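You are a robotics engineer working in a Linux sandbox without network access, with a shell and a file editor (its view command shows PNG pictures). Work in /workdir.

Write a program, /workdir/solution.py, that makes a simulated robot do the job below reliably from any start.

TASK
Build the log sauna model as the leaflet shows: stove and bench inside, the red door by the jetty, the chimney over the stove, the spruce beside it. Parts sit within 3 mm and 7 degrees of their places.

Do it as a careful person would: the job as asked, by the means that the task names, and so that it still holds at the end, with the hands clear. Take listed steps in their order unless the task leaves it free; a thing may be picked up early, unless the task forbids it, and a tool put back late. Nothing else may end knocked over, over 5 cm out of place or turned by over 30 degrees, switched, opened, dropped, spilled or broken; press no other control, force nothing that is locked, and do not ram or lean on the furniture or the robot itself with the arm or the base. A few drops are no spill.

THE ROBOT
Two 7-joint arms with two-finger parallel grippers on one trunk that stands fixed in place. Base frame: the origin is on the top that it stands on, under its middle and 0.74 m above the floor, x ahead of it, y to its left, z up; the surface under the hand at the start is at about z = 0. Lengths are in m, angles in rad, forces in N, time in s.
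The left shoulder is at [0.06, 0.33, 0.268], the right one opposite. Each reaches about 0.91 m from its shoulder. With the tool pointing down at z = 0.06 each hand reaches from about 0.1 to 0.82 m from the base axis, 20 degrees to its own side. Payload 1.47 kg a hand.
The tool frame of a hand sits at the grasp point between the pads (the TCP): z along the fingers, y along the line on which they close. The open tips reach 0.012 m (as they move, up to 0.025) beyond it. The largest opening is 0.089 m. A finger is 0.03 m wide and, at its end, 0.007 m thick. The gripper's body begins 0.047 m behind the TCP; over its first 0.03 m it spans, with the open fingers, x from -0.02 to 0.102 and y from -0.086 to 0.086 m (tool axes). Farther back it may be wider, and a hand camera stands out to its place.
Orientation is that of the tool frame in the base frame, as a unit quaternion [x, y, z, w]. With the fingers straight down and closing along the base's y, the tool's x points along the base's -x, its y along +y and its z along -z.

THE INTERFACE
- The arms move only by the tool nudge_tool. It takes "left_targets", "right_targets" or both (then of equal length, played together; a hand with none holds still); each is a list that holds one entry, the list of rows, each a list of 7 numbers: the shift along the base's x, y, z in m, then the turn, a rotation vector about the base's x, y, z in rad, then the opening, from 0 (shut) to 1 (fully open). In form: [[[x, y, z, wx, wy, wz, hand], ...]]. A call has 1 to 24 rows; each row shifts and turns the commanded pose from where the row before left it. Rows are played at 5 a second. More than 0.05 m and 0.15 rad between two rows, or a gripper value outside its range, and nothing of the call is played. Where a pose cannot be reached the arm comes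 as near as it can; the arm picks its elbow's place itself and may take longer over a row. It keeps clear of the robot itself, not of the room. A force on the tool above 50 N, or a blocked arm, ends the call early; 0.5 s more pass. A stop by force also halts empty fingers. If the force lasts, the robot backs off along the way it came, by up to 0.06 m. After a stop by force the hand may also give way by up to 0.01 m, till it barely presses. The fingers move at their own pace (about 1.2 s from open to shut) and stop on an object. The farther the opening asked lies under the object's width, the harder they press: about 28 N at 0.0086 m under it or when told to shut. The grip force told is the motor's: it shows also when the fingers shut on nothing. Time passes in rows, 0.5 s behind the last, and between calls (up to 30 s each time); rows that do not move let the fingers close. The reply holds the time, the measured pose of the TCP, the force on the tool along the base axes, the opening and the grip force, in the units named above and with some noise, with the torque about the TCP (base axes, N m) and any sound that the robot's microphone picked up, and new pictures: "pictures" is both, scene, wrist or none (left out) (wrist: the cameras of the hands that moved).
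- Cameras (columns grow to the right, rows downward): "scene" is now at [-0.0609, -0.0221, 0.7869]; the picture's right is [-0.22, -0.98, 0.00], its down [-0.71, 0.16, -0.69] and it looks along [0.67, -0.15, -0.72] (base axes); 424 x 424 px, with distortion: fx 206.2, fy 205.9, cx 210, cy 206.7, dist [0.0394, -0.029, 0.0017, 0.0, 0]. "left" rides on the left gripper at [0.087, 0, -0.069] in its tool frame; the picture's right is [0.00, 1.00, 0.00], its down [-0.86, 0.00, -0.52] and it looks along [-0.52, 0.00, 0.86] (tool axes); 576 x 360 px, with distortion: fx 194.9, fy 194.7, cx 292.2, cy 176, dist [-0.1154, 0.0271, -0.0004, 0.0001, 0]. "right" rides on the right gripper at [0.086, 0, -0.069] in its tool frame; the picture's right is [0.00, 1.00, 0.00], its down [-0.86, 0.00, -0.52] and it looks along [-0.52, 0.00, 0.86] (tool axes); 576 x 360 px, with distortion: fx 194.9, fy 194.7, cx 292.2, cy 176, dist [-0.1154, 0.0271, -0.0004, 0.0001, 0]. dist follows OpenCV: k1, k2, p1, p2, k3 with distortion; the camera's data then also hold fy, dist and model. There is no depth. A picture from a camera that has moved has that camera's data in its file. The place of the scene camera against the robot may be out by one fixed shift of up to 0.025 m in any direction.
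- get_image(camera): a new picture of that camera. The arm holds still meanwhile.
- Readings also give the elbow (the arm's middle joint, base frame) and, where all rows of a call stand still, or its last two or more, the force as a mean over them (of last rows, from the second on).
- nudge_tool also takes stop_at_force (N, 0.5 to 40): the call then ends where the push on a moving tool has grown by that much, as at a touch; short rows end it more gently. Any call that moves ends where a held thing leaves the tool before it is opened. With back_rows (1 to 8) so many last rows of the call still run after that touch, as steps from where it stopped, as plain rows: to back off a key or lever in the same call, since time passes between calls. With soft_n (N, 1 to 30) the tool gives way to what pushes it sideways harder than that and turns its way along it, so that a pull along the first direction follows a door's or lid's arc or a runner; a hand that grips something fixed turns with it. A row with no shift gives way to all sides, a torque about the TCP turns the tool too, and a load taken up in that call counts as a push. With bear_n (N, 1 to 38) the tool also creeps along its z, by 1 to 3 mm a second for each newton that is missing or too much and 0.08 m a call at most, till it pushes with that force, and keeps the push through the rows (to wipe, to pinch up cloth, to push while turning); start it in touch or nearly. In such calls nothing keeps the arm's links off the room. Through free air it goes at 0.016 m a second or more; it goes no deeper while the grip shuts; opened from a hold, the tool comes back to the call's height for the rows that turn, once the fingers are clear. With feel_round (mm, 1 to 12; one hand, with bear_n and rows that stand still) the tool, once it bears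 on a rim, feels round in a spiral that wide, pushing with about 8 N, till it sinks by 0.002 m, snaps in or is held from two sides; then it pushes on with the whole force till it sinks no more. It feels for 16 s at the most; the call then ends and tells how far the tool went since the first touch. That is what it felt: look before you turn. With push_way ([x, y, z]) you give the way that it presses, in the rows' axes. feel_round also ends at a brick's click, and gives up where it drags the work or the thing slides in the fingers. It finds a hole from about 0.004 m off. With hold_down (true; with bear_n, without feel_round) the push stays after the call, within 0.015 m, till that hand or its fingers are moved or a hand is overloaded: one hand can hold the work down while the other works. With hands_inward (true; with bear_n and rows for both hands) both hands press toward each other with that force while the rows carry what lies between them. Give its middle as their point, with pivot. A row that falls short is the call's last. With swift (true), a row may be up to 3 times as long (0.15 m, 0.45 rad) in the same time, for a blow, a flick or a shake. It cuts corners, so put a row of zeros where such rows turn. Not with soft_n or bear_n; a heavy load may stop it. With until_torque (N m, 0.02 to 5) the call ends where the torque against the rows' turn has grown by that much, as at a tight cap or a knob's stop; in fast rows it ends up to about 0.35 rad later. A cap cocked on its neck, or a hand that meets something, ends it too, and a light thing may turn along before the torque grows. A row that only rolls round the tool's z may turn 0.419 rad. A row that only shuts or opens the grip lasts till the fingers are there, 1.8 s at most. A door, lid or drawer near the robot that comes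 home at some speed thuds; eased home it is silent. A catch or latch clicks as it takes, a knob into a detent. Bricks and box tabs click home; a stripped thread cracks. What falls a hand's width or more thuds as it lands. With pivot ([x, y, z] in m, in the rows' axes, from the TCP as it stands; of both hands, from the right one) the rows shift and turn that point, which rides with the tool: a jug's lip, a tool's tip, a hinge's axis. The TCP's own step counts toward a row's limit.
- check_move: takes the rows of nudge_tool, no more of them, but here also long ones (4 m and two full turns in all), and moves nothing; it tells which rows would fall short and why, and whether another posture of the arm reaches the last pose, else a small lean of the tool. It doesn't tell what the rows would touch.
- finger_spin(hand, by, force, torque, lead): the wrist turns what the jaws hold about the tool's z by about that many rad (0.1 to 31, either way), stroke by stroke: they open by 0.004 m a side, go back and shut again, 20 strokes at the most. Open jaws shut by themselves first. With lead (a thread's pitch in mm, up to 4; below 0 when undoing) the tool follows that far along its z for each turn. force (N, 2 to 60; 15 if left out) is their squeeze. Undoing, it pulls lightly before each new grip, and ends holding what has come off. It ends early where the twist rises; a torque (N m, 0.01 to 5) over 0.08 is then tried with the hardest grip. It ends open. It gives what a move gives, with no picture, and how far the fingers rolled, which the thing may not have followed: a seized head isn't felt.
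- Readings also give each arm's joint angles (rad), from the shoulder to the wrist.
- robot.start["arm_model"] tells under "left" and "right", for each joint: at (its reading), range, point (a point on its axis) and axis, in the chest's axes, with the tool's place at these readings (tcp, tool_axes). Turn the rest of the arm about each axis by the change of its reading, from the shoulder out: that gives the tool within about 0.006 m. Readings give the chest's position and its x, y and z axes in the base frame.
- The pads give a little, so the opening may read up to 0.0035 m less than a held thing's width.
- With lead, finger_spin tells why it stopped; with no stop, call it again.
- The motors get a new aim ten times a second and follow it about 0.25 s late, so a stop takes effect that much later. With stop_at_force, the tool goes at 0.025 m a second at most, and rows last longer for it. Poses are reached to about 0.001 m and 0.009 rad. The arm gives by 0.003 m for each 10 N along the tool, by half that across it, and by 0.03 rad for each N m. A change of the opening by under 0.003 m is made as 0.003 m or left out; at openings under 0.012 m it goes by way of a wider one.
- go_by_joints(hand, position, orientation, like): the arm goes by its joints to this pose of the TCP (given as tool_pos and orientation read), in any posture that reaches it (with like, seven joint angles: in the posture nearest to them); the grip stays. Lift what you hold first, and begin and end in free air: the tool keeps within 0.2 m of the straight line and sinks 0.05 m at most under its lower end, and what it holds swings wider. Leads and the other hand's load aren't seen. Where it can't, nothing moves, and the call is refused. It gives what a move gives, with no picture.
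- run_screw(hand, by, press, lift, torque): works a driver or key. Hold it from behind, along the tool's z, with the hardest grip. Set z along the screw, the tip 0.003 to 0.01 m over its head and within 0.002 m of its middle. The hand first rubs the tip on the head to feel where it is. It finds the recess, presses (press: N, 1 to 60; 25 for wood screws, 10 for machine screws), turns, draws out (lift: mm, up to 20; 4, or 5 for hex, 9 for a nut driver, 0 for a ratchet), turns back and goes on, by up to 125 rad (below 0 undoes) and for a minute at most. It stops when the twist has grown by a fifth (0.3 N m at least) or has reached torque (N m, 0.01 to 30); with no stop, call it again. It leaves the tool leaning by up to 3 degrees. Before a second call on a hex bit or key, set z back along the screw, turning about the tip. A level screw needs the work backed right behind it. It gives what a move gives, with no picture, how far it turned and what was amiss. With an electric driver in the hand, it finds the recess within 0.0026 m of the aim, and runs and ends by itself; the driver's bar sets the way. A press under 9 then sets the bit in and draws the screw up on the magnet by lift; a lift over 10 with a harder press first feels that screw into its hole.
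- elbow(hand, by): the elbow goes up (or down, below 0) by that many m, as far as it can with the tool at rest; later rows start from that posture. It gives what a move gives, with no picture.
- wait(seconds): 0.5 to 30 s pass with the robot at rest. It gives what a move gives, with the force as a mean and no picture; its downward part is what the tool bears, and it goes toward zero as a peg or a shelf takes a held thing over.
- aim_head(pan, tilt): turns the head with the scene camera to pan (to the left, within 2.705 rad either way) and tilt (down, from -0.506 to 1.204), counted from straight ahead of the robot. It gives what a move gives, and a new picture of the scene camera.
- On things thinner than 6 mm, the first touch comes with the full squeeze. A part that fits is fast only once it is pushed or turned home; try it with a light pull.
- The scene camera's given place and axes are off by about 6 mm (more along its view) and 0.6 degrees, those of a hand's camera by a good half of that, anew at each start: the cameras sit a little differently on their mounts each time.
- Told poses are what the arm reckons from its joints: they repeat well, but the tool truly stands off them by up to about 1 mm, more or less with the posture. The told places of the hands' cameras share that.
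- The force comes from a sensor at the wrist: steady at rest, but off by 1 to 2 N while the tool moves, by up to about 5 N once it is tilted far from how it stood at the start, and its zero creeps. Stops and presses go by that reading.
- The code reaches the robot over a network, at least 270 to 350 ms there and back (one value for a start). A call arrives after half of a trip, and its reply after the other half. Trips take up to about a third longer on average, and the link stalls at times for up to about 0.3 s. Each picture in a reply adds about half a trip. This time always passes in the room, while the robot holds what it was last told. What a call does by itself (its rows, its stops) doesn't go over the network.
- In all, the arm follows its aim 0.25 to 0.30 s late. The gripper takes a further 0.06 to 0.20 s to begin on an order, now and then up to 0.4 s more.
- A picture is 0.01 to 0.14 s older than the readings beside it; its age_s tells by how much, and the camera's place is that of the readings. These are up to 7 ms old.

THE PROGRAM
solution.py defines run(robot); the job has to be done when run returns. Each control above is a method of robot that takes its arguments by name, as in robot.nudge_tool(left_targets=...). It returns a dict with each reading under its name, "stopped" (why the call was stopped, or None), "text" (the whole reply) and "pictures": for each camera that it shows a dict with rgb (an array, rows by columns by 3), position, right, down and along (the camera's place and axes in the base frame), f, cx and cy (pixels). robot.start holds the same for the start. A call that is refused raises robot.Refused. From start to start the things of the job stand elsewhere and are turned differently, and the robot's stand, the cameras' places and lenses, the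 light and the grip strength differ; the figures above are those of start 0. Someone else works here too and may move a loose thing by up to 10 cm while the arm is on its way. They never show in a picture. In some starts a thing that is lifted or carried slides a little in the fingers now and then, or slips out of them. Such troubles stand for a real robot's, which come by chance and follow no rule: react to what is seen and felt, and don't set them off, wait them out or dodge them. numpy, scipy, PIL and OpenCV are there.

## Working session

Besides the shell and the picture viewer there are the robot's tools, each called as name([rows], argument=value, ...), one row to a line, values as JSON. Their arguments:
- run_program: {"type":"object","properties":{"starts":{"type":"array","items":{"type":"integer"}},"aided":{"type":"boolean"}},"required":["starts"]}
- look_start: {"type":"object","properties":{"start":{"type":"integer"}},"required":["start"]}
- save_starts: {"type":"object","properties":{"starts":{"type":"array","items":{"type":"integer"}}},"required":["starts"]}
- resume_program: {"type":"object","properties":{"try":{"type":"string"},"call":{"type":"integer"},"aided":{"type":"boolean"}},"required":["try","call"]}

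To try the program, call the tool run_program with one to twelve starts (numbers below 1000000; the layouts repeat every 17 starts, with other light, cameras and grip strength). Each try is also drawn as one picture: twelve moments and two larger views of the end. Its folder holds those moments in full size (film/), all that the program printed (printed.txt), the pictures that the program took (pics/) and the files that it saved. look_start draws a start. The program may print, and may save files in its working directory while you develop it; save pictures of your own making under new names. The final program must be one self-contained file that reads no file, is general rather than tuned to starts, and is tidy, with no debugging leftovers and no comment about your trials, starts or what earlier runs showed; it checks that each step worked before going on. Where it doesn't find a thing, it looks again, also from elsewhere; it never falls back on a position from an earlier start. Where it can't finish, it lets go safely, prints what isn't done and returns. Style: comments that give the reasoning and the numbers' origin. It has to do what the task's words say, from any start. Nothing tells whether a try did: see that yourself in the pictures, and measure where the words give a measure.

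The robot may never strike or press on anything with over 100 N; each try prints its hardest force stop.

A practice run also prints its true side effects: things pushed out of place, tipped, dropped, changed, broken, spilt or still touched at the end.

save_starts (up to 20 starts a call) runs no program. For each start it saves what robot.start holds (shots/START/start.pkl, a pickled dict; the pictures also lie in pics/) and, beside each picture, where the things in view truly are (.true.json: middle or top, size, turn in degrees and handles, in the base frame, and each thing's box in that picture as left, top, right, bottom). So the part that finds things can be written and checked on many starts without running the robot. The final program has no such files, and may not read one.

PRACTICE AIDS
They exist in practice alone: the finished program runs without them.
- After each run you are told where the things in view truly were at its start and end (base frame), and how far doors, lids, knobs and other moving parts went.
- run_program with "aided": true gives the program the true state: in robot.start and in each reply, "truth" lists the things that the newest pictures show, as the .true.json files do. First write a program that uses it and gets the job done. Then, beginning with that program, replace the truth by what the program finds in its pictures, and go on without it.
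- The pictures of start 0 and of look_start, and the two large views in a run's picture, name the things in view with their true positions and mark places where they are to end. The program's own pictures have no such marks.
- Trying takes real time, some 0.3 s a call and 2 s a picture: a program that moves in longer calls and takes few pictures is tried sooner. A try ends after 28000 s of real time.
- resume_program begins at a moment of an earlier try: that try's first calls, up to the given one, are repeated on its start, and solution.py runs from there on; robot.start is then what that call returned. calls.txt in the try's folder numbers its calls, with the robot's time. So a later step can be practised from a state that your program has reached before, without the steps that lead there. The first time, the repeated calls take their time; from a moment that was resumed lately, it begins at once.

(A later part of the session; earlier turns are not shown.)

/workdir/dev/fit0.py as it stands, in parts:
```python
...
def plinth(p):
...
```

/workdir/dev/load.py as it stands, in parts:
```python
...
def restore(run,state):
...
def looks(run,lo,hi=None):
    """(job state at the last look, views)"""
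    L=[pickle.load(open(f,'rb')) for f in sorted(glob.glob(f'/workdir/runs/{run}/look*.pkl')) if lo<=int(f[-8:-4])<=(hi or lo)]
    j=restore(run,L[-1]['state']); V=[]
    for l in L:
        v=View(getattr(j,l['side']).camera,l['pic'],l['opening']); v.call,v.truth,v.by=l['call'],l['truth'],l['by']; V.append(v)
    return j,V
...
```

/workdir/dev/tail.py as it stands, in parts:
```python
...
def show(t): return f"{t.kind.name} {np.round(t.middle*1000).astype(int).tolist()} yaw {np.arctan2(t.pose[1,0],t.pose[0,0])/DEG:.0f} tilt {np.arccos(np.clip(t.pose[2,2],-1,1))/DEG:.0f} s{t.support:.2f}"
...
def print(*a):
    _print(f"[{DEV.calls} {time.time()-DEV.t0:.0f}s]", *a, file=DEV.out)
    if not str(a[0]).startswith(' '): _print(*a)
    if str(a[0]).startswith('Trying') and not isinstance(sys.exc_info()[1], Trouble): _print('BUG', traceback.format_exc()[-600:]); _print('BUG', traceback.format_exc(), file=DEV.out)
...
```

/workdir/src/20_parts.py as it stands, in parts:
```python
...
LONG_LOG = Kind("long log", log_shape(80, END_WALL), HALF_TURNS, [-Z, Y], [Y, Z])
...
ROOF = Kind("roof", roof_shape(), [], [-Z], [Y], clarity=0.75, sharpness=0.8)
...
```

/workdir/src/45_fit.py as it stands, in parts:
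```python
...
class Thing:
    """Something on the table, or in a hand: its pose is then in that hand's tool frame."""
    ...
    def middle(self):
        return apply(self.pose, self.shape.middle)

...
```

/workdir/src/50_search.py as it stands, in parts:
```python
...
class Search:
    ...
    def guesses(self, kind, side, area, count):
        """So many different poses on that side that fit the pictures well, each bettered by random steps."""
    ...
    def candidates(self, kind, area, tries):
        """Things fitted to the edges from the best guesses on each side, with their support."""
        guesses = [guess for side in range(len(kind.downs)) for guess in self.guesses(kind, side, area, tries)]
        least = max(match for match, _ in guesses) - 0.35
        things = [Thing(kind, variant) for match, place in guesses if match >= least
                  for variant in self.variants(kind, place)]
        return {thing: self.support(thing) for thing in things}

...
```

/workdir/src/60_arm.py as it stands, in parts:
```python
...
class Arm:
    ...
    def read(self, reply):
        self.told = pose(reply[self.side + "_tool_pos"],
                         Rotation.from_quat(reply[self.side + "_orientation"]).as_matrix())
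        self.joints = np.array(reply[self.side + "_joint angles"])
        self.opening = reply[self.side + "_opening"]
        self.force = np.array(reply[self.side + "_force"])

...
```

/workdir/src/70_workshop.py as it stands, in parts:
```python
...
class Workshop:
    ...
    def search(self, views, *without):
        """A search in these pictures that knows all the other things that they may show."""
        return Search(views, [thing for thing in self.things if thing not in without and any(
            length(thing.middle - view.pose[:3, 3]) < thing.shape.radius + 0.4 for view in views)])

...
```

```bash
cd /workdir; cat src/50_search.py
```

```text
# ---------------------------------------------------------------------------
# Finding things: by colour first, then by edges
# ---------------------------------------------------------------------------

def painted(view, thing):
    """The number of the thing's solid that shows at each pixel (-1: none)."""
    place = thing.seen_from(view)
    numbers, depths = np.full(view.rgb.shape[:2], -1), np.full(view.rgb.shape[:2], np.inf)
    for number, solid in enumerate(thing.shape.solids):
        corners = apply(place, solid.corners)
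        # The lens bends long edges, so the window is taken round points along them.
        pixels = view.camera.project(np.linspace(corners[:, None], corners[None], 5).reshape(-1, 3))
        (u0, v0), (u1, v1) = np.maximum([pixels.min(0) - 2, pixels.max(0) + 3], 0).astype(int)
        window = np.s_[v0:v1, u0:u1]
        planes = solid.planes @ inverse(place)
        rate = view.camera.rays[window] @ planes[:, :3].T + 1e-12
        enter = np.where(rate < 0, -planes[:, 3] / rate, 0).max(2)
        hit = (enter < np.where(rate > 0, -planes[:, 3] / rate, np.inf).min(2)) & (enter < depths[window])
        numbers[window][hit], depths[window][hit] = number, enter[hit]
    return numbers


def coloured(view, thing):
    """The pixels within the thing's outline, and how like its colour there each of them is."""
    numbers = painted(view, thing)
    likeness = np.zeros(numbers.shape)
    for colour in set(thing.shape.colours):
        where = np.isin(numbers, np.flatnonzero(thing.shape.colours == colour))
        likeness[where] = view.likeness(colour)[where]
    return numbers >= 0, likeness


def grown(mask, pixels):
    return cv2.dilate(mask.astype(np.uint8), None, iterations=pixels) > 0


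def ends_first(distances):
    """Weights by the distance from a thing's middle: ends and corners tell most of its place and length."""
    return 0.15 + (distances / distances.max(initial=1e-9)) ** 8


@functools.cache
def probes(kind, side):
    """For a thing on that side: points of it by colour, its main colour, and points round it."""
    def sample(points, count):
        odds = ends_first(length(points - shape.middle))
        return random.choice(points, count, p=odds / odds.sum())

    if kind is LEAFLET:
        return leaflet_marks(), "print", leaflet_marks()["white"]
    if kind in TRAYS:
        # Parts may hide a tray's corners, so it is told by its whole outline.
        outline = np.array([(*way / np.abs(way).max(), 0) for way in circle(1, 150)])
        inside, outside = (outline * (kind.shape.high + aside) + TRAY_HEIGHT / 2 * Z for aside in (-9 * MM, 9 * MM))
        return {"felt": inside}, "felt", outside
    shape, down, lying = kind.shape, kind.downs[side], kind.resting(kind.downs[side], 0, 0, 0, 0)
    random, steps = np.random.default_rng(0), np.linspace(-1, 1, 90) * (1.1 * shape.radius + 10 * MM)
    level = apply(inverse(lying), [(x, y, apply(lying, shape.middle)[2]) for x in steps for y in steps])
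    enter, leave = shape.crossings(level, np.tile(down, (len(level), 1)))
    hit = (enter < leave).any(1)
    # Points inside a part show its colour from every side. The flat things are probed on top.
    solid = (leave - enter).argmax(1) if kind.is_part else np.where(enter < leave, enter, np.inf).argmin(1)
    enter, leave, colours = enter[hit, solid[hit]], leave[hit, solid[hit]], shape.colours[solid[hit]]
    points = level[hit] + np.outer(enter + (leave - enter) * random.uniform(0.2, 0.9, len(enter)) * kind.is_part, down)
    names, counts = np.unique(colours, return_counts=True)
    # Small patches get more than their share: they tell the thing's front from its back.
    shares, count = np.sqrt(counts) / np.sqrt(counts).sum(), 30 + round(shape.radius / (2 * MM))
    own = {name: sample(points[colours == name], round(count * share))
           for name, share in zip(names, shares) if share > 0.15}
    if kind is STOVE:
        # Its top is as grey as the trays' felt: the four bright stones tell more of it.
        own["stone"] = np.repeat([solid.corners.mean(0) for solid in shape.solids[1:]], 8, axis=0)
    away = cv2.distanceTransform(1 - hit.reshape(90, 90).astype(np.uint8), cv2.DIST_L2, 3).ravel() * np.diff(steps)[0]
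    ring = sample(level[np.abs(away - 6 * MM - 0.04 * shape.radius) < 2 * MM + 0.02 * shape.radius], count)
    beside = length(ring[:, None] - level[hit]).argmin(1)
    return own, names[counts.argmax()], ring + np.outer((enter + leave)[beside] / 2, down)


def grid_pitch(kind):
    return 3 * MM + kind.shape.radius / 40


def around(point, reach):
    return (point[0] - reach, point[0] + reach), (point[1] - reach, point[1] + reach)


LEAST_SUPPORT, GOOD_SUPPORT = 0.1, 0.55


class Search:
    """Looks for things in some pictures. Pixels that known things account for are left out."""

    def __init__(self, views, known=()):
        self.views, self.known, self.relief = views, [], Relief([])
        self.free = {view: view.open_pixels.copy() for view in views}
        for thing in known:
            self.add(thing)

    def add(self, thing):
        self.known.append(thing)
        self.relief.add(thing)
        for view in self.views if thing.kind not in TRAYS else ():
            if thing.kind.name == "table":
                outline = painted(view, thing) < 0
            else:
                outline, likeness = coloured(view, thing)
                self.free[view] &= ~grown(likeness > 0.2, 1) | (thing.kind is LEAFLET)
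            # Shadows, the floor beyond the table and some of the leaflet's print are as dark as the stove.
            self.free[view] &= ~(grown(outline, 5) & (view.likeness("slate") + view.likeness("iron") > 0.2))

    def share(self, points, colour):
        """How like the colour each set of points looks. Near pictures count most, and
        what no picture shows counts as a third."""
        points = points.astype(np.float32)
        some = points[:, ::max(1, points.shape[1] // 2)]
        nearness = np.array([view.read(view.open_pixels, view.project(some)).any(1)
                             / length(some[:, 0] - view.pose[:3, 3]) ** 3 for view in self.views])
        nearness /= nearness.max(0) + 1e-9
        total, weight = np.full(len(points), 0.03), np.full(len(points), 0.1)
        for view, near in zip(self.views, nearness):
            chosen = np.flatnonzero(near > 0.25)
            pixels = view.project(points[chosen])
            free = view.read(self.free[view], pixels)
            total[chosen] += near[chosen] * np.where(free, view.read(view.likeness(colour), pixels), 0.1).mean(1)
            weight[chosen] += near[chosen] * np.where(free, 1, 0.3).mean(1)
        return total / weight

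    def colour_match(self, kind, side, places, thinned=1):
        own, main, around = probes(kind, side)
        match = sum(len(points) * self.share(apply(places, points[::thinned]), colour)
                    for colour, points in own.items()) / sum(map(len, own.values()))
        return match - 0.7 * self.share(apply(places, around[::thinned]), main)

    def grid(self, kind, side, area):
        """Of the poses on that side all over the area, those that fit the colours best at a first glance."""
        shape, down, pitch = kind.shape, kind.downs[side], grid_pitch(kind)
        x, y = (grid.ravel() for grid in np.meshgrid(*(np.arange(low, high, pitch) for low, high in area)))
        ground = self.relief.under(np.c_[x, y]) * kind.is_part
        if kind.is_part:
            own, main, _ = probes(kind, side)
            # The stove's middle is hidden by its stones, so a compact part is tried at a few points.
            points = own[main][:6] if shape.radius < 0.025 else shape.middle[None]
            shares = self.share(apply(kind.resting(down, x, y, 0, ground), points), main)
            likely = np.argsort(-shares)[:np.clip((shares > 0.6 * shares.max()).sum(), 100, 2000)]
            x, y, ground = x[likely], y[likely], ground[likely]
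        alike = np.isclose(kind.symmetries[:, :3, :3] @ down @ down, 1).sum()
        # The trays stand about square to the table's edge.
        yaws = np.arange(*((-0.4, 0.4) if kind in TRAYS else (0, 2 * np.pi / alike)), 1.5 * pitch / shape.radius)
        places = kind.resting(down, x[:, None], y[:, None], yaws, ground[:, None]).reshape(-1, 4, 4)
        matches = [self.colour_match(kind, side, some, 4) for some in np.array_split(places, len(places) // 20000 + 1)]
        return places[np.argsort(-np.concatenate(matches))[:3000]]

    def guesses(self, kind, side, area, count):
        """So many different poses on that side that fit the pictures well, each bettered by random steps."""
        def match(places):
            # In a small area there is time to weigh the edges as well.
            colours = self.colour_match(kind, side, places)
            return colours if np.ptp(area[0]) > 0.06 else colours / 2 + edge_match(
                Thing(kind, places[0]), places, self.nearest_views(Thing(kind, places[0]), 4))

        places = self.grid(kind, side, area)
        middle, random = pose(kind.shape.middle), np.random.default_rng(0)
        places = places[np.argsort(-match(places))] @ middle
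        spread = grid_pitch(kind) * np.array([0.5, 0.5, 0, 0, 0, 1 / kind.shape.radius])
        for _ in range(count):
            best = places[0]
            for scale in (2.5, 1.5, 0.8, 0.4):
                tries = twisted(best, np.r_[[np.zeros(6)], random.normal(size=(100, 6)) * spread * scale])
                matches = match(tries @ inverse(middle))
                best = tries[matches.argmax()]
            yield matches.max(), best @ inverse(middle)
            others = inverse(places[0]) @ places
            aside = length(others[:, :3, 3] / np.minimum(kind.shape.high - kind.shape.low, 0.1)) > 0.7
            turned = np.abs(np.diagonal(others, axis1=1, axis2=2)).min(1) < np.cos(20 * DEG)
            places = places[aside | turned]
            if not len(places):
                break

    def variants(self, kind, place):
        """Poses that colours hardly tell from this one: end for end, and leaning on what lies under it."""
        places, middle = [place], pose(kind.shape.middle)
        if kind.is_part and len(kind.symmetries) != 4:
            places.append(twisted(place @ middle, [0, 0, 0, 0, 0, np.pi]) @ inverse(middle))
        if kind.is_part and np.ptp(self.relief.under(apply(place, kind.shape.corners))) > 3 * MM:
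            for flat, pivot in itertools.product(list(places), (X, -X, Y, -Y)):
                leaning = self.relief.let_down(kind.shape, flat, 0.1 * kind.shape.radius * pivot)
                if min(gap(leaning, other)[1] for other in places) > 2 * DEG:
                    places.append(leaning)
        return places

    def nearest_views(self, thing, count=5):
        points = apply(thing.pose, thing.shape.edges.point[::20])
        worth = np.array([(view.read(view.open_pixels, view.project(points)) / length(points - view.pose[:3, 3]) ** 2).sum()
                          for view in self.views])
        return [self.views[k] for k in np.argsort(-worth)[:count] if worth[k] > 0.15 * worth.max()]

    def colour_support(self, thing, in_front):
        """How well its colours fill the thing's outline, less a part of how much they spill over it.
        Pixels of known things count as far as it is sure to be in front of them (0 to 1)."""
        sums = np.zeros((2, 2))
        for view in self.nearest_views(thing):
            (outline, likeness), free = coloured(view, thing), self.free[view]
            zones = ((outline & view.open_pixels, np.where(free, likeness, 0.3 + in_front * (likeness - 0.3))),
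                     (free & grown(outline, 3) & ~grown(outline, 1), view.likeness(probes(thing.kind, 0)[1])))
            for k, (zone, values) in enumerate(zones):
                weights = ends_first(length(np.argwhere(zone)[:, ::-1] - view.project(thing.middle)))
                sums[k] += weights @ values[zone], weights.sum()
        inside, outside = sums[:, 0] / (sums[:, 1] + 1e-9)
        return inside - 0.6 * outside

    def afloat(self, part):
        """How far a part is above what it should rest on (below 0: sunk into it), with 1.5 mm of doubt sideways."""
        points = apply(part.pose, part.shape.skin(4 * MM))
        grounds = np.array([self.relief.under(points + (*aside, 0)) for aside in circle(1.5 * MM * np.sqrt(2), 4)])
        least, most = (np.percentile(points[:, 2] - ground, 1) for ground in (grounds.max(0), grounds.min(0)))
        return np.clip(0, least, most)

    def support(self, thing):
        """Fit the thing to the edges, and tell how well edges and colours then speak for it (up to 1)."""
        doubts = {thing: doubt(5, 1, 0.3, 5) if thing.kind.is_part else doubt(8, 0.001, 0.001, 3)}
        reaches = (9, 7, 5, 4, 3, 2, 1.5, 1.5)[0 if thing.shape.radius > 0.1 else 2:]
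        edges = refine(doubts, self.nearest_views(thing), self.known, reaches=reaches)[thing]
        if thing.kind.is_part:
            edges /= 1 + (self.afloat(thing) / (4 * MM)) ** 4
        # On the cabin wood lies on wood. There the edges decide: a log that is not there has up to 0.67 of them.
        on_plinth = any(other.kind is PLINTH and thing.lies_on(other) for other in self.known)
        return edges * self.colour_support(thing, on_plinth * np.clip((edges - 0.65) / 0.1, 0, 1)) if edges > 0.15 else 0.0

    def candidates(self, kind, area, tries):
        """Things fitted to the edges from the best guesses on each side, with their support."""
        guesses = [guess for side in range(len(kind.downs)) for guess in self.guesses(kind, side, area, tries)]
        least = max(match for match, _ in guesses) - 0.35
        things = [Thing(kind, variant) for match, place in guesses if match >= least
                  for variant in self.variants(kind, place)]
        return {thing: self.support(thing) for thing in things}

    def bettered(self, thing, support):
        """The best of a doubtful fit and of fits begun near it, on all sides, with its support."""
        supports, random = {thing: support}, np.random.default_rng(0)
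        if support < GOOD_SUPPORT and thing.shape.radius < 0.1:
            supports |= self.candidates(thing.kind, around(thing.middle, 10 * MM), 3 if len(thing.kind.downs) < 4 else 1)
        middle, size = pose(thing.shape.middle), thing.shape.high - thing.shape.low
        for _ in range(int(support < GOOD_SUPPORT) + int(support < 0.7)):
            best = max(supports, key=supports.get)
            shifts = random.normal(size=(4, 3)) * (MM + np.minimum(size / 15, 8 * MM)) @ best.pose[:3, :3].T * [1, 1, 0]
            turns = np.outer(random.normal(size=4), UP) * 6 * MM / thing.shape.radius
            places = twisted(best.pose @ middle, np.c_[shifts, turns]) @ inverse(middle)
            if thing.kind.is_part:
                places[::2] = [self.relief.let_down(thing.shape, place, 0) for place in places[::2]]
            supports |= {other: self.support(other) for other in (Thing(thing.kind, place) for place in places)}
        return max(supports.items(), key=lambda item: item[1])

    def find(self, wanted, area, least=LEAST_SUPPORT):
        """Things of the kinds that are listed, within the area ((x from, to), (y from, to)). The best
        supported one is taken first, since a part of a log or a gable looks much like another part."""
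        found, wanted = [], list(wanted)
        for _ in range(len(wanted)):
            # Each round sees more clearly, with more of the pictures accounted for.
            supports = {}
            for kind in dict.fromkeys(wanted):
                supports |= self.candidates(kind, area, wanted.count(kind) + 3)
            ranked = sorted(supports.items(), key=lambda item: -item[1])
            good = [item for item in ranked if item[1] > GOOD_SUPPORT]
            if not good:
                good = [max((self.bettered(*item) for item in ranked[:2]), key=lambda item: item[1])]
            if good[0][1] < least:
                break
            for thing, support in good:
                if thing.kind in wanted and all(other.shape.depths(apply(inverse(other.pose), thing.middle)).min() > 5 * MM
                                                for other in found):
                    thing, thing.support = self.bettered(thing, support) if support > GOOD_SUPPORT else (thing, support)
                    found.append(thing)
                    wanted.remove(thing.kind)
                    self.add(thing)
            if not wanted:
                break
        return found

    def find_table(self, middle):
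        """The table's top: the hull of the large white patches at its level that reach into the work area."""
        x, y = np.meshgrid(np.arange(-0.35, 0.5, 0.004) + middle[0], np.arange(-0.9, 0.9, 0.004) + middle[1])
        points = np.dstack([x, y, 0 * x]).reshape(-1, 3)
        # Pale chairs beside the table get up to 0.7.
        white = (self.share(points[:, None], "white") > 0.8).reshape(x.shape).astype(np.uint8)
        _, patches, stats, _ = cv2.connectedComponentsWithStats(cv2.morphologyEx(white, cv2.MORPH_OPEN, np.ones((4, 4))))
        within = np.isin(patches, patches[(np.abs(x - 0.52) < 0.2) & (np.abs(y - middle[1]) < 0.55)])
        top = points[((patches > 0) & within & (stats[patches, cv2.CC_STAT_AREA] > 200)).ravel(), :2] / MM
        outline = cv2.approxPolyDP(cv2.convexHull(top.astype(np.float32)), 4, True)[:, 0]
        table = Thing(Kind("table", Shape([prism(outline, -1, 0, "white", axis=2)])), np.eye(4))
        self.add(table)
        return table
```

View /workdir/v/a.png

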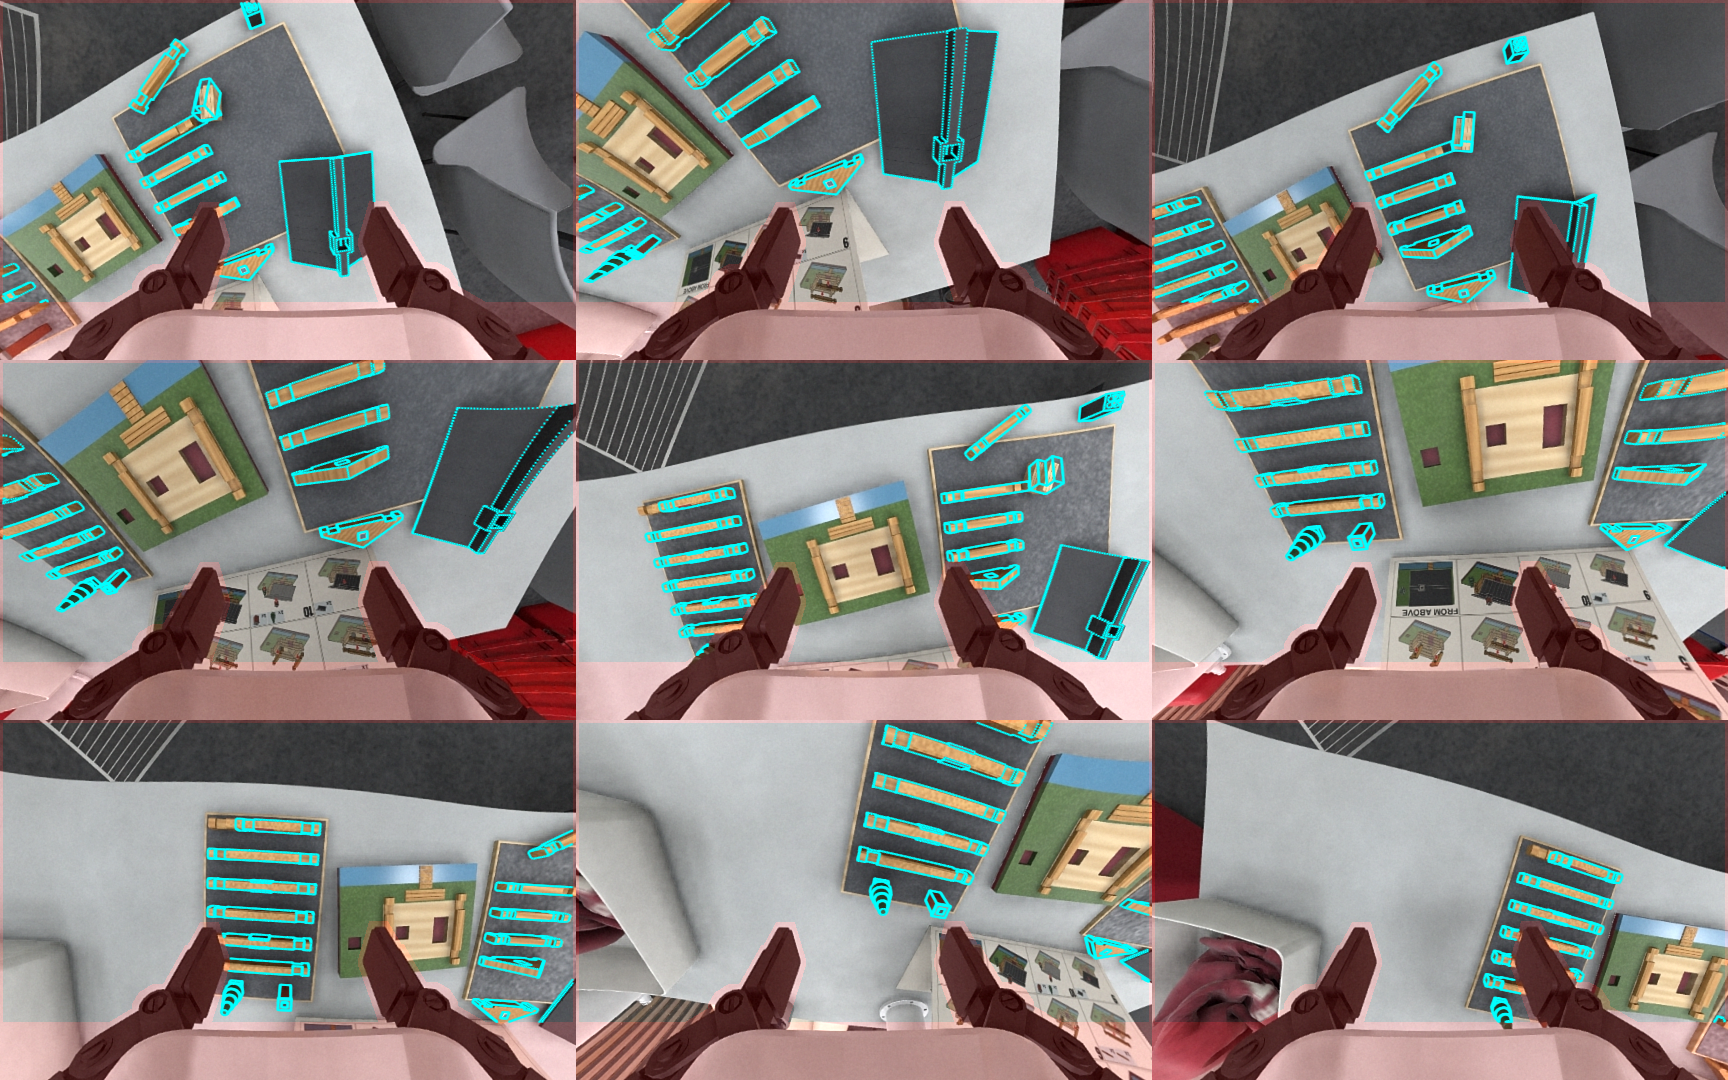

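```bash
cd /workdir; cat dev/t10.py; cat dev/load.py | head -80; cat dev/t9.py
```

```text
exec(open('/workdir/dev/load.py').read())
KINDS={k.name:k for k in list(NAMES.values())+[LEAFLET,*TRAYS]}
def world(s):
    th,c=pickle.load(open(f'/workdir/dev/world{s}.pkl','rb'))
    table=Thing(Kind("table", Shape([Solid(c/MM,'white')]), [], [-Z]), np.eye(4))
    out=[]
    for n,p,su in th:
        t=Thing(KINDS[n],p); t.support=su; out.append(t)
    return table,out
if __name__=='__main__':
  for s in map(int,sys.argv[1:]):
    st,cams,vs,P=balanced(s); tb,th=world(s); y=P.middle[1]
    S=Search(vs,[tb]+[t for t in th if t.kind is not STOVE]); t0=time.time()
    f=S.find([STOVE],((0.29,0.76),(y-0.6,y+0.48)))
    tr=[(t['centre'],t['yaw'],t['tilt']) for t in st['truth'] if 'stove' in t['name']]
    print(s,[(round(t.support,2),show(t)) for t in f],tr,round(time.time()-t0),flush=True)
    pickle.dump(([(t.kind.name,t.pose,getattr(t,'support',1)) for t in S.known if t is not tb],tb.shape.corners),open(f'/workdir/dev/world{s}.pkl','wb'))
import glob,pickle,time,sys,os
for _f in sorted(glob.glob('/workdir/src/*.py')): exec(compile(open(_f).read(),_f,'exec'))
np.set_printoptions(precision=3,suppress=True,linewidth=170)
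def tile(ims,out,W=1900):
    rows=[];cur=[];x=0
    for im in ims:
        im=im[:,:W]
        if x+im.shape[1]>W: rows.append(cur);cur=[];x=0
        cur.append(im);x+=im.shape[1]
    rows.append(cur); o=[]; W=max(sum(i.shape[1] for i in r) for r in rows)
    for r in rows:
        h=max(i.shape[0] for i in r); a=np.zeros((h,W,3),'u1'); x=0
        for i in r: a[:i.shape[0],x:x+i.shape[1]]=i; x+=i.shape[1]
        o.append(a)
    cv2.imwrite(out,np.vstack(o))
STARTS=(17,18,19,20,22,23,24,26,28,29,32,33)
def data(s,run='010'):
    d=pickle.load(open(f'/workdir/runs/{run}_start{s}/snaps.pkl','rb'))
    cams={h:Camera(d['start']['pictures'][h]) for h in ('left','right')}
    vs=[]
    for x in d['snaps']:
        v=View(cams[x['hand']],x['pic'],x['r'][x['hand']+'_opening']); v.tag=x['tag']; v.hand=x['hand']; v.r=x['r']; vs.append(v)
    return d['start'],cams,vs
def overlay(v,things,sc=2,roi=None,gain=1.2,only=None):
    if roi=='auto':
        uv=np.vstack([v.camera.project(apply(t.seen_from(v),t.shape.corners)) for t in (only or things)]); lo=np.clip(uv.min(0)-8,0,[560,340]).astype(int); hi=np.clip(uv.max(0)+8,lo+10,[575,359]).astype(int)
    elif roi is None: lo,hi=np.array([0,0]),np.array([576,360])
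    else: lo,hi=np.array(roi[:2]),np.array(roi[2:])
    im=np.clip(v.rgb[...,::-1]*gain,0,255); im[~v.open_pixels,2]+=40
    im=cv2.resize(np.clip(im[lo[1]:hi[1],lo[0]:hi[0]],0,255).astype('u1'),None,fx=sc,fy=sc,interpolation=cv2.INTER_CUBIC)
    for t in things:
        i=visible_edges(v,t,things)
        for u in (v.camera.project(apply(t.seen_from(v),t.shape.edges.point[i]))-lo+.5)*sc-.5: cv2.circle(im,tuple(np.round(u*16).astype(int)),int(6+2*min(sc,4)),(255,255,0),-1,cv2.LINE_AA,4)
    return im
def tw(T): return twist_between(np.eye(4),T)*1000
NAMES={'sauna plinth':PLINTH,'door log':DOOR_LOG,'long log':LONG_LOG,'short log':SHORT_LOG,'model gable':GABLE,'model roof':ROOF,'model stove':STOVE,'model sauna bench':BENCH,'model chimney':CHIMNEY,'model spruce':SPRUCE}
def calibrated(s):
    st,cams,vs=data(s)
    t=[t for t in st['truth'] if 'plinth' in t['name']][0]
    P=Thing(PLINTH,PLINTH.resting(-Z,*t['centre'][:2],t['yaw']*DEG,0)); f=f'/workdir/dev/cal{s}.pkl'
    if os.path.exists(f): P.pose,c=pickle.load(open(f,'rb'))
    else:
        c={}
        for h in ('left','right'):
            V=[v for v in vs if v.hand==h and length(v.pose[:3,3]-P.middle)<0.42]
            if not any(v.tag=='plinth' for v in V): continue
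            refine({P:doubt(10,0.001,0.01,3)},V,camera=cams[h],reaches=(12,10,8,6,4))
            refine({P:doubt(10,0.001,0.01,3)},V,camera=cams[h],reaches=(4,3,3,2,2,1.5,1.5)); c[h]=cams[h].correction
        pickle.dump((P.pose,c),open(f,'wb'))
    for h in c: cams[h].correction=c[h]
    return st,cams,[v for v in vs if v.hand in c],P
def true_things(st):
    out=[]
    for t in st['truth']:
        if t.get('tilt') or 'plinth' in t['name']: continue
        k=NAMES[t['name']]; g=0.009 if t['foot_top_z'][0]>0.004 else 0
        out.append(Thing(k,k.resting(-Z,*t['centre'][:2],t['yaw']*DEG,g)))
    return out
def balanced(s):
    st,cams,vs,P=calibrated(s)
    for h in cams:
        hv=[v for v in vs if v.hand==h and v.tag=='high']
        if hv: cams[h].balance(hv[0] if h=='right' else hv[-1])
    return st,cams,vs,P
def show(t): return f"{t.kind.name} {np.round(t.middle*1000).astype(int).tolist()} yaw {np.arctan2(t.pose[1,0],t.pose[0,0])/DEG:.0f} tilt {np.arccos(np.clip(t.pose[2,2],-1,1))/DEG:.0f}"
class _R: pass
def restore(run,state):
    r=_R(); r.start=pickle.load(open(f'/workdir/runs/{run}/start.pkl','rb')); j=Builder(r)
    kinds={k.name:k for k in globals().values() if isinstance(k,Kind)}
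    def f(x):
        k=kinds.get(x['kind']) or Kind(x['kind'],Shape([Solid(x['corners']/MM,'white')]),[],[-Z])
        t=Thing(k,x['pose']); vars(t).update({a:b for a,b in x.items() if a not in('kind','corners')}); return t
    d=state if isinstance(state,dict) else pickle.load(open(f'/workdir/runs/{run}/state{state:04d}.pkl','rb'))
    j.plinth=d['plinth'] and f(d['plinth']); vars(j).update(d.get('flags',{}))
    for n in ('fixtures','loose','built','unseen'): setattr(j,n,[f(x) for x in d[n]])
    for a,x in zip(j.arms,d['arms']):
        vars(a).update({k:v for k,v in x.items() if k not in('load','correction','white')})
        a.load=x['load'] and f(x['load']); a.camera.correction,a.camera.white=x['correction'],x['white']
    return j
def looks(run,lo,hi=None):
__name__='x'; exec(open('/workdir/dev/t10.py').read())
j,V=looks('025_start50',0,36); print([(v.call,v.by) for v in V])
j=restore('025_start50',int(sorted(glob.glob('/workdir/runs/025_start50/state*'))[1][-8:-4]))
V=[v for v in V if v.by=='look_down'][-9:]
ims=[overlay(v,j.loose,1,None,1.2) for v in V]
tile(ims,'/workdir/v/a.png',1750)
```

```bash
cd /workdir; cat > dev/t9.py <<'E'
__name__='x'; exec(open('/workdir/dev/t10.py').read())
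j,V=looks('025_start50',0,36)
j=restore('025_start50',int(sorted(glob.glob('/workdir/runs/025_start50/state*'))[1][-8:-4]))
V=[v for v in V if v.by=='look_down'][-9:]
roof=[t for t in j.loose if t.kind is ROOF]
j.loose=roof
y=j.plinth.middle[1]
S=j.search(V); area=((0.27,0.77),(y-0.6,y+0.5))
t0=time.time()
g=list(S.guesses(LONG_LOG,0,area,12))
for m,p in g: print(round(m,2),show(Thing(LONG_LOG,p)))
print(len(LONG_LOG.downs))
c=S.candidates(LONG_LOG,area,9)
for t,s in sorted(c.items(),key=lambda i:-i[1]): print(round(s,2),show(t))
print(time.time()-t0)
E
OMP_NUM_THREADS=1 python dev/t9.py
```

```text
0.79 long log [626, -214, 18] yaw 90 tilt 0
0.77 long log [537, -218, 18] yaw 90 tilt 0
0.76 long log [581, -217, 18] yaw 91 tilt 0
0.76 long log [669, -214, 18] yaw 91 tilt 0
0.78 long log [449, -217, 18] yaw 91 tilt 0
0.72 long log [493, -217, 18] yaw 89 tilt 0
0.66 long log [560, -695, 18] yaw 92 tilt 0
0.63 long log [606, -694, 18] yaw 90 tilt 0
0.63 long log [514, -694, 19] yaw 90 tilt 0
0.65 long log [705, -732, 10] yaw 120 tilt 0
0.56 long log [466, -654, 19] yaw 89 tilt 0
0.57 long log [581, -293, 18] yaw 87 tilt 0
2
0.77 long log [624, -216, 18] yaw 90 tilt 0
0.73 long log [536, -216, 18] yaw 90 tilt 0
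0.72 long log [449, -216, 18] yaw 90 tilt 0
0.62 long log [580, -216, 18] yaw 90 tilt 0
0.59 long log [492, -216, 18] yaw 90 tilt 0
0.56 long log [605, -697, 18] yaw 90 tilt 0
0.48 long log [670, -216, 18] yaw 91 tilt 0
0.42 long log [627, -217, 16] yaw 90 tilt 90
0.39 long log [672, -216, 16] yaw 90 tilt 90
0.38 long log [447, -216, 15] yaw 90 tilt 90
0.36 long log [560, -697, 18] yaw 90 tilt 0
0.32 long log [513, -697, 18] yaw 90 tilt 0
0.3 long log [493, -216, 15] yaw 89 tilt 90
0.3 long log [580, -216, 15] yaw 88 tilt 90
0.28 long log [537, -216, 15] yaw 89 tilt 90
0.25 long log [516, -657, 19] yaw 88 tilt 64
0.25 long log [515, -656, 16] yaw 87 tilt 90
0.24 long log [516, -657, 18] yaw 87 tilt 116
0.22 long log [562, -657, 18] yaw 88 tilt 64
0.21 long log [561, -657, 17] yaw 88 tilt 116
0.2 long log [685, -699, 15] yaw 117 tilt 79
0.2 long log [685, -699, 15] yaw 117 tilt 81
0.2 long log [685, -699, 17] yaw 116 tilt 64
0.19 long log [685, -699, 16] yaw 117 tilt 118
0.13 long log [560, -659, 13] yaw 89 tilt 90
0.0 long log [686, -699, 7] yaw 119 tilt 90
4.003604412078857
```

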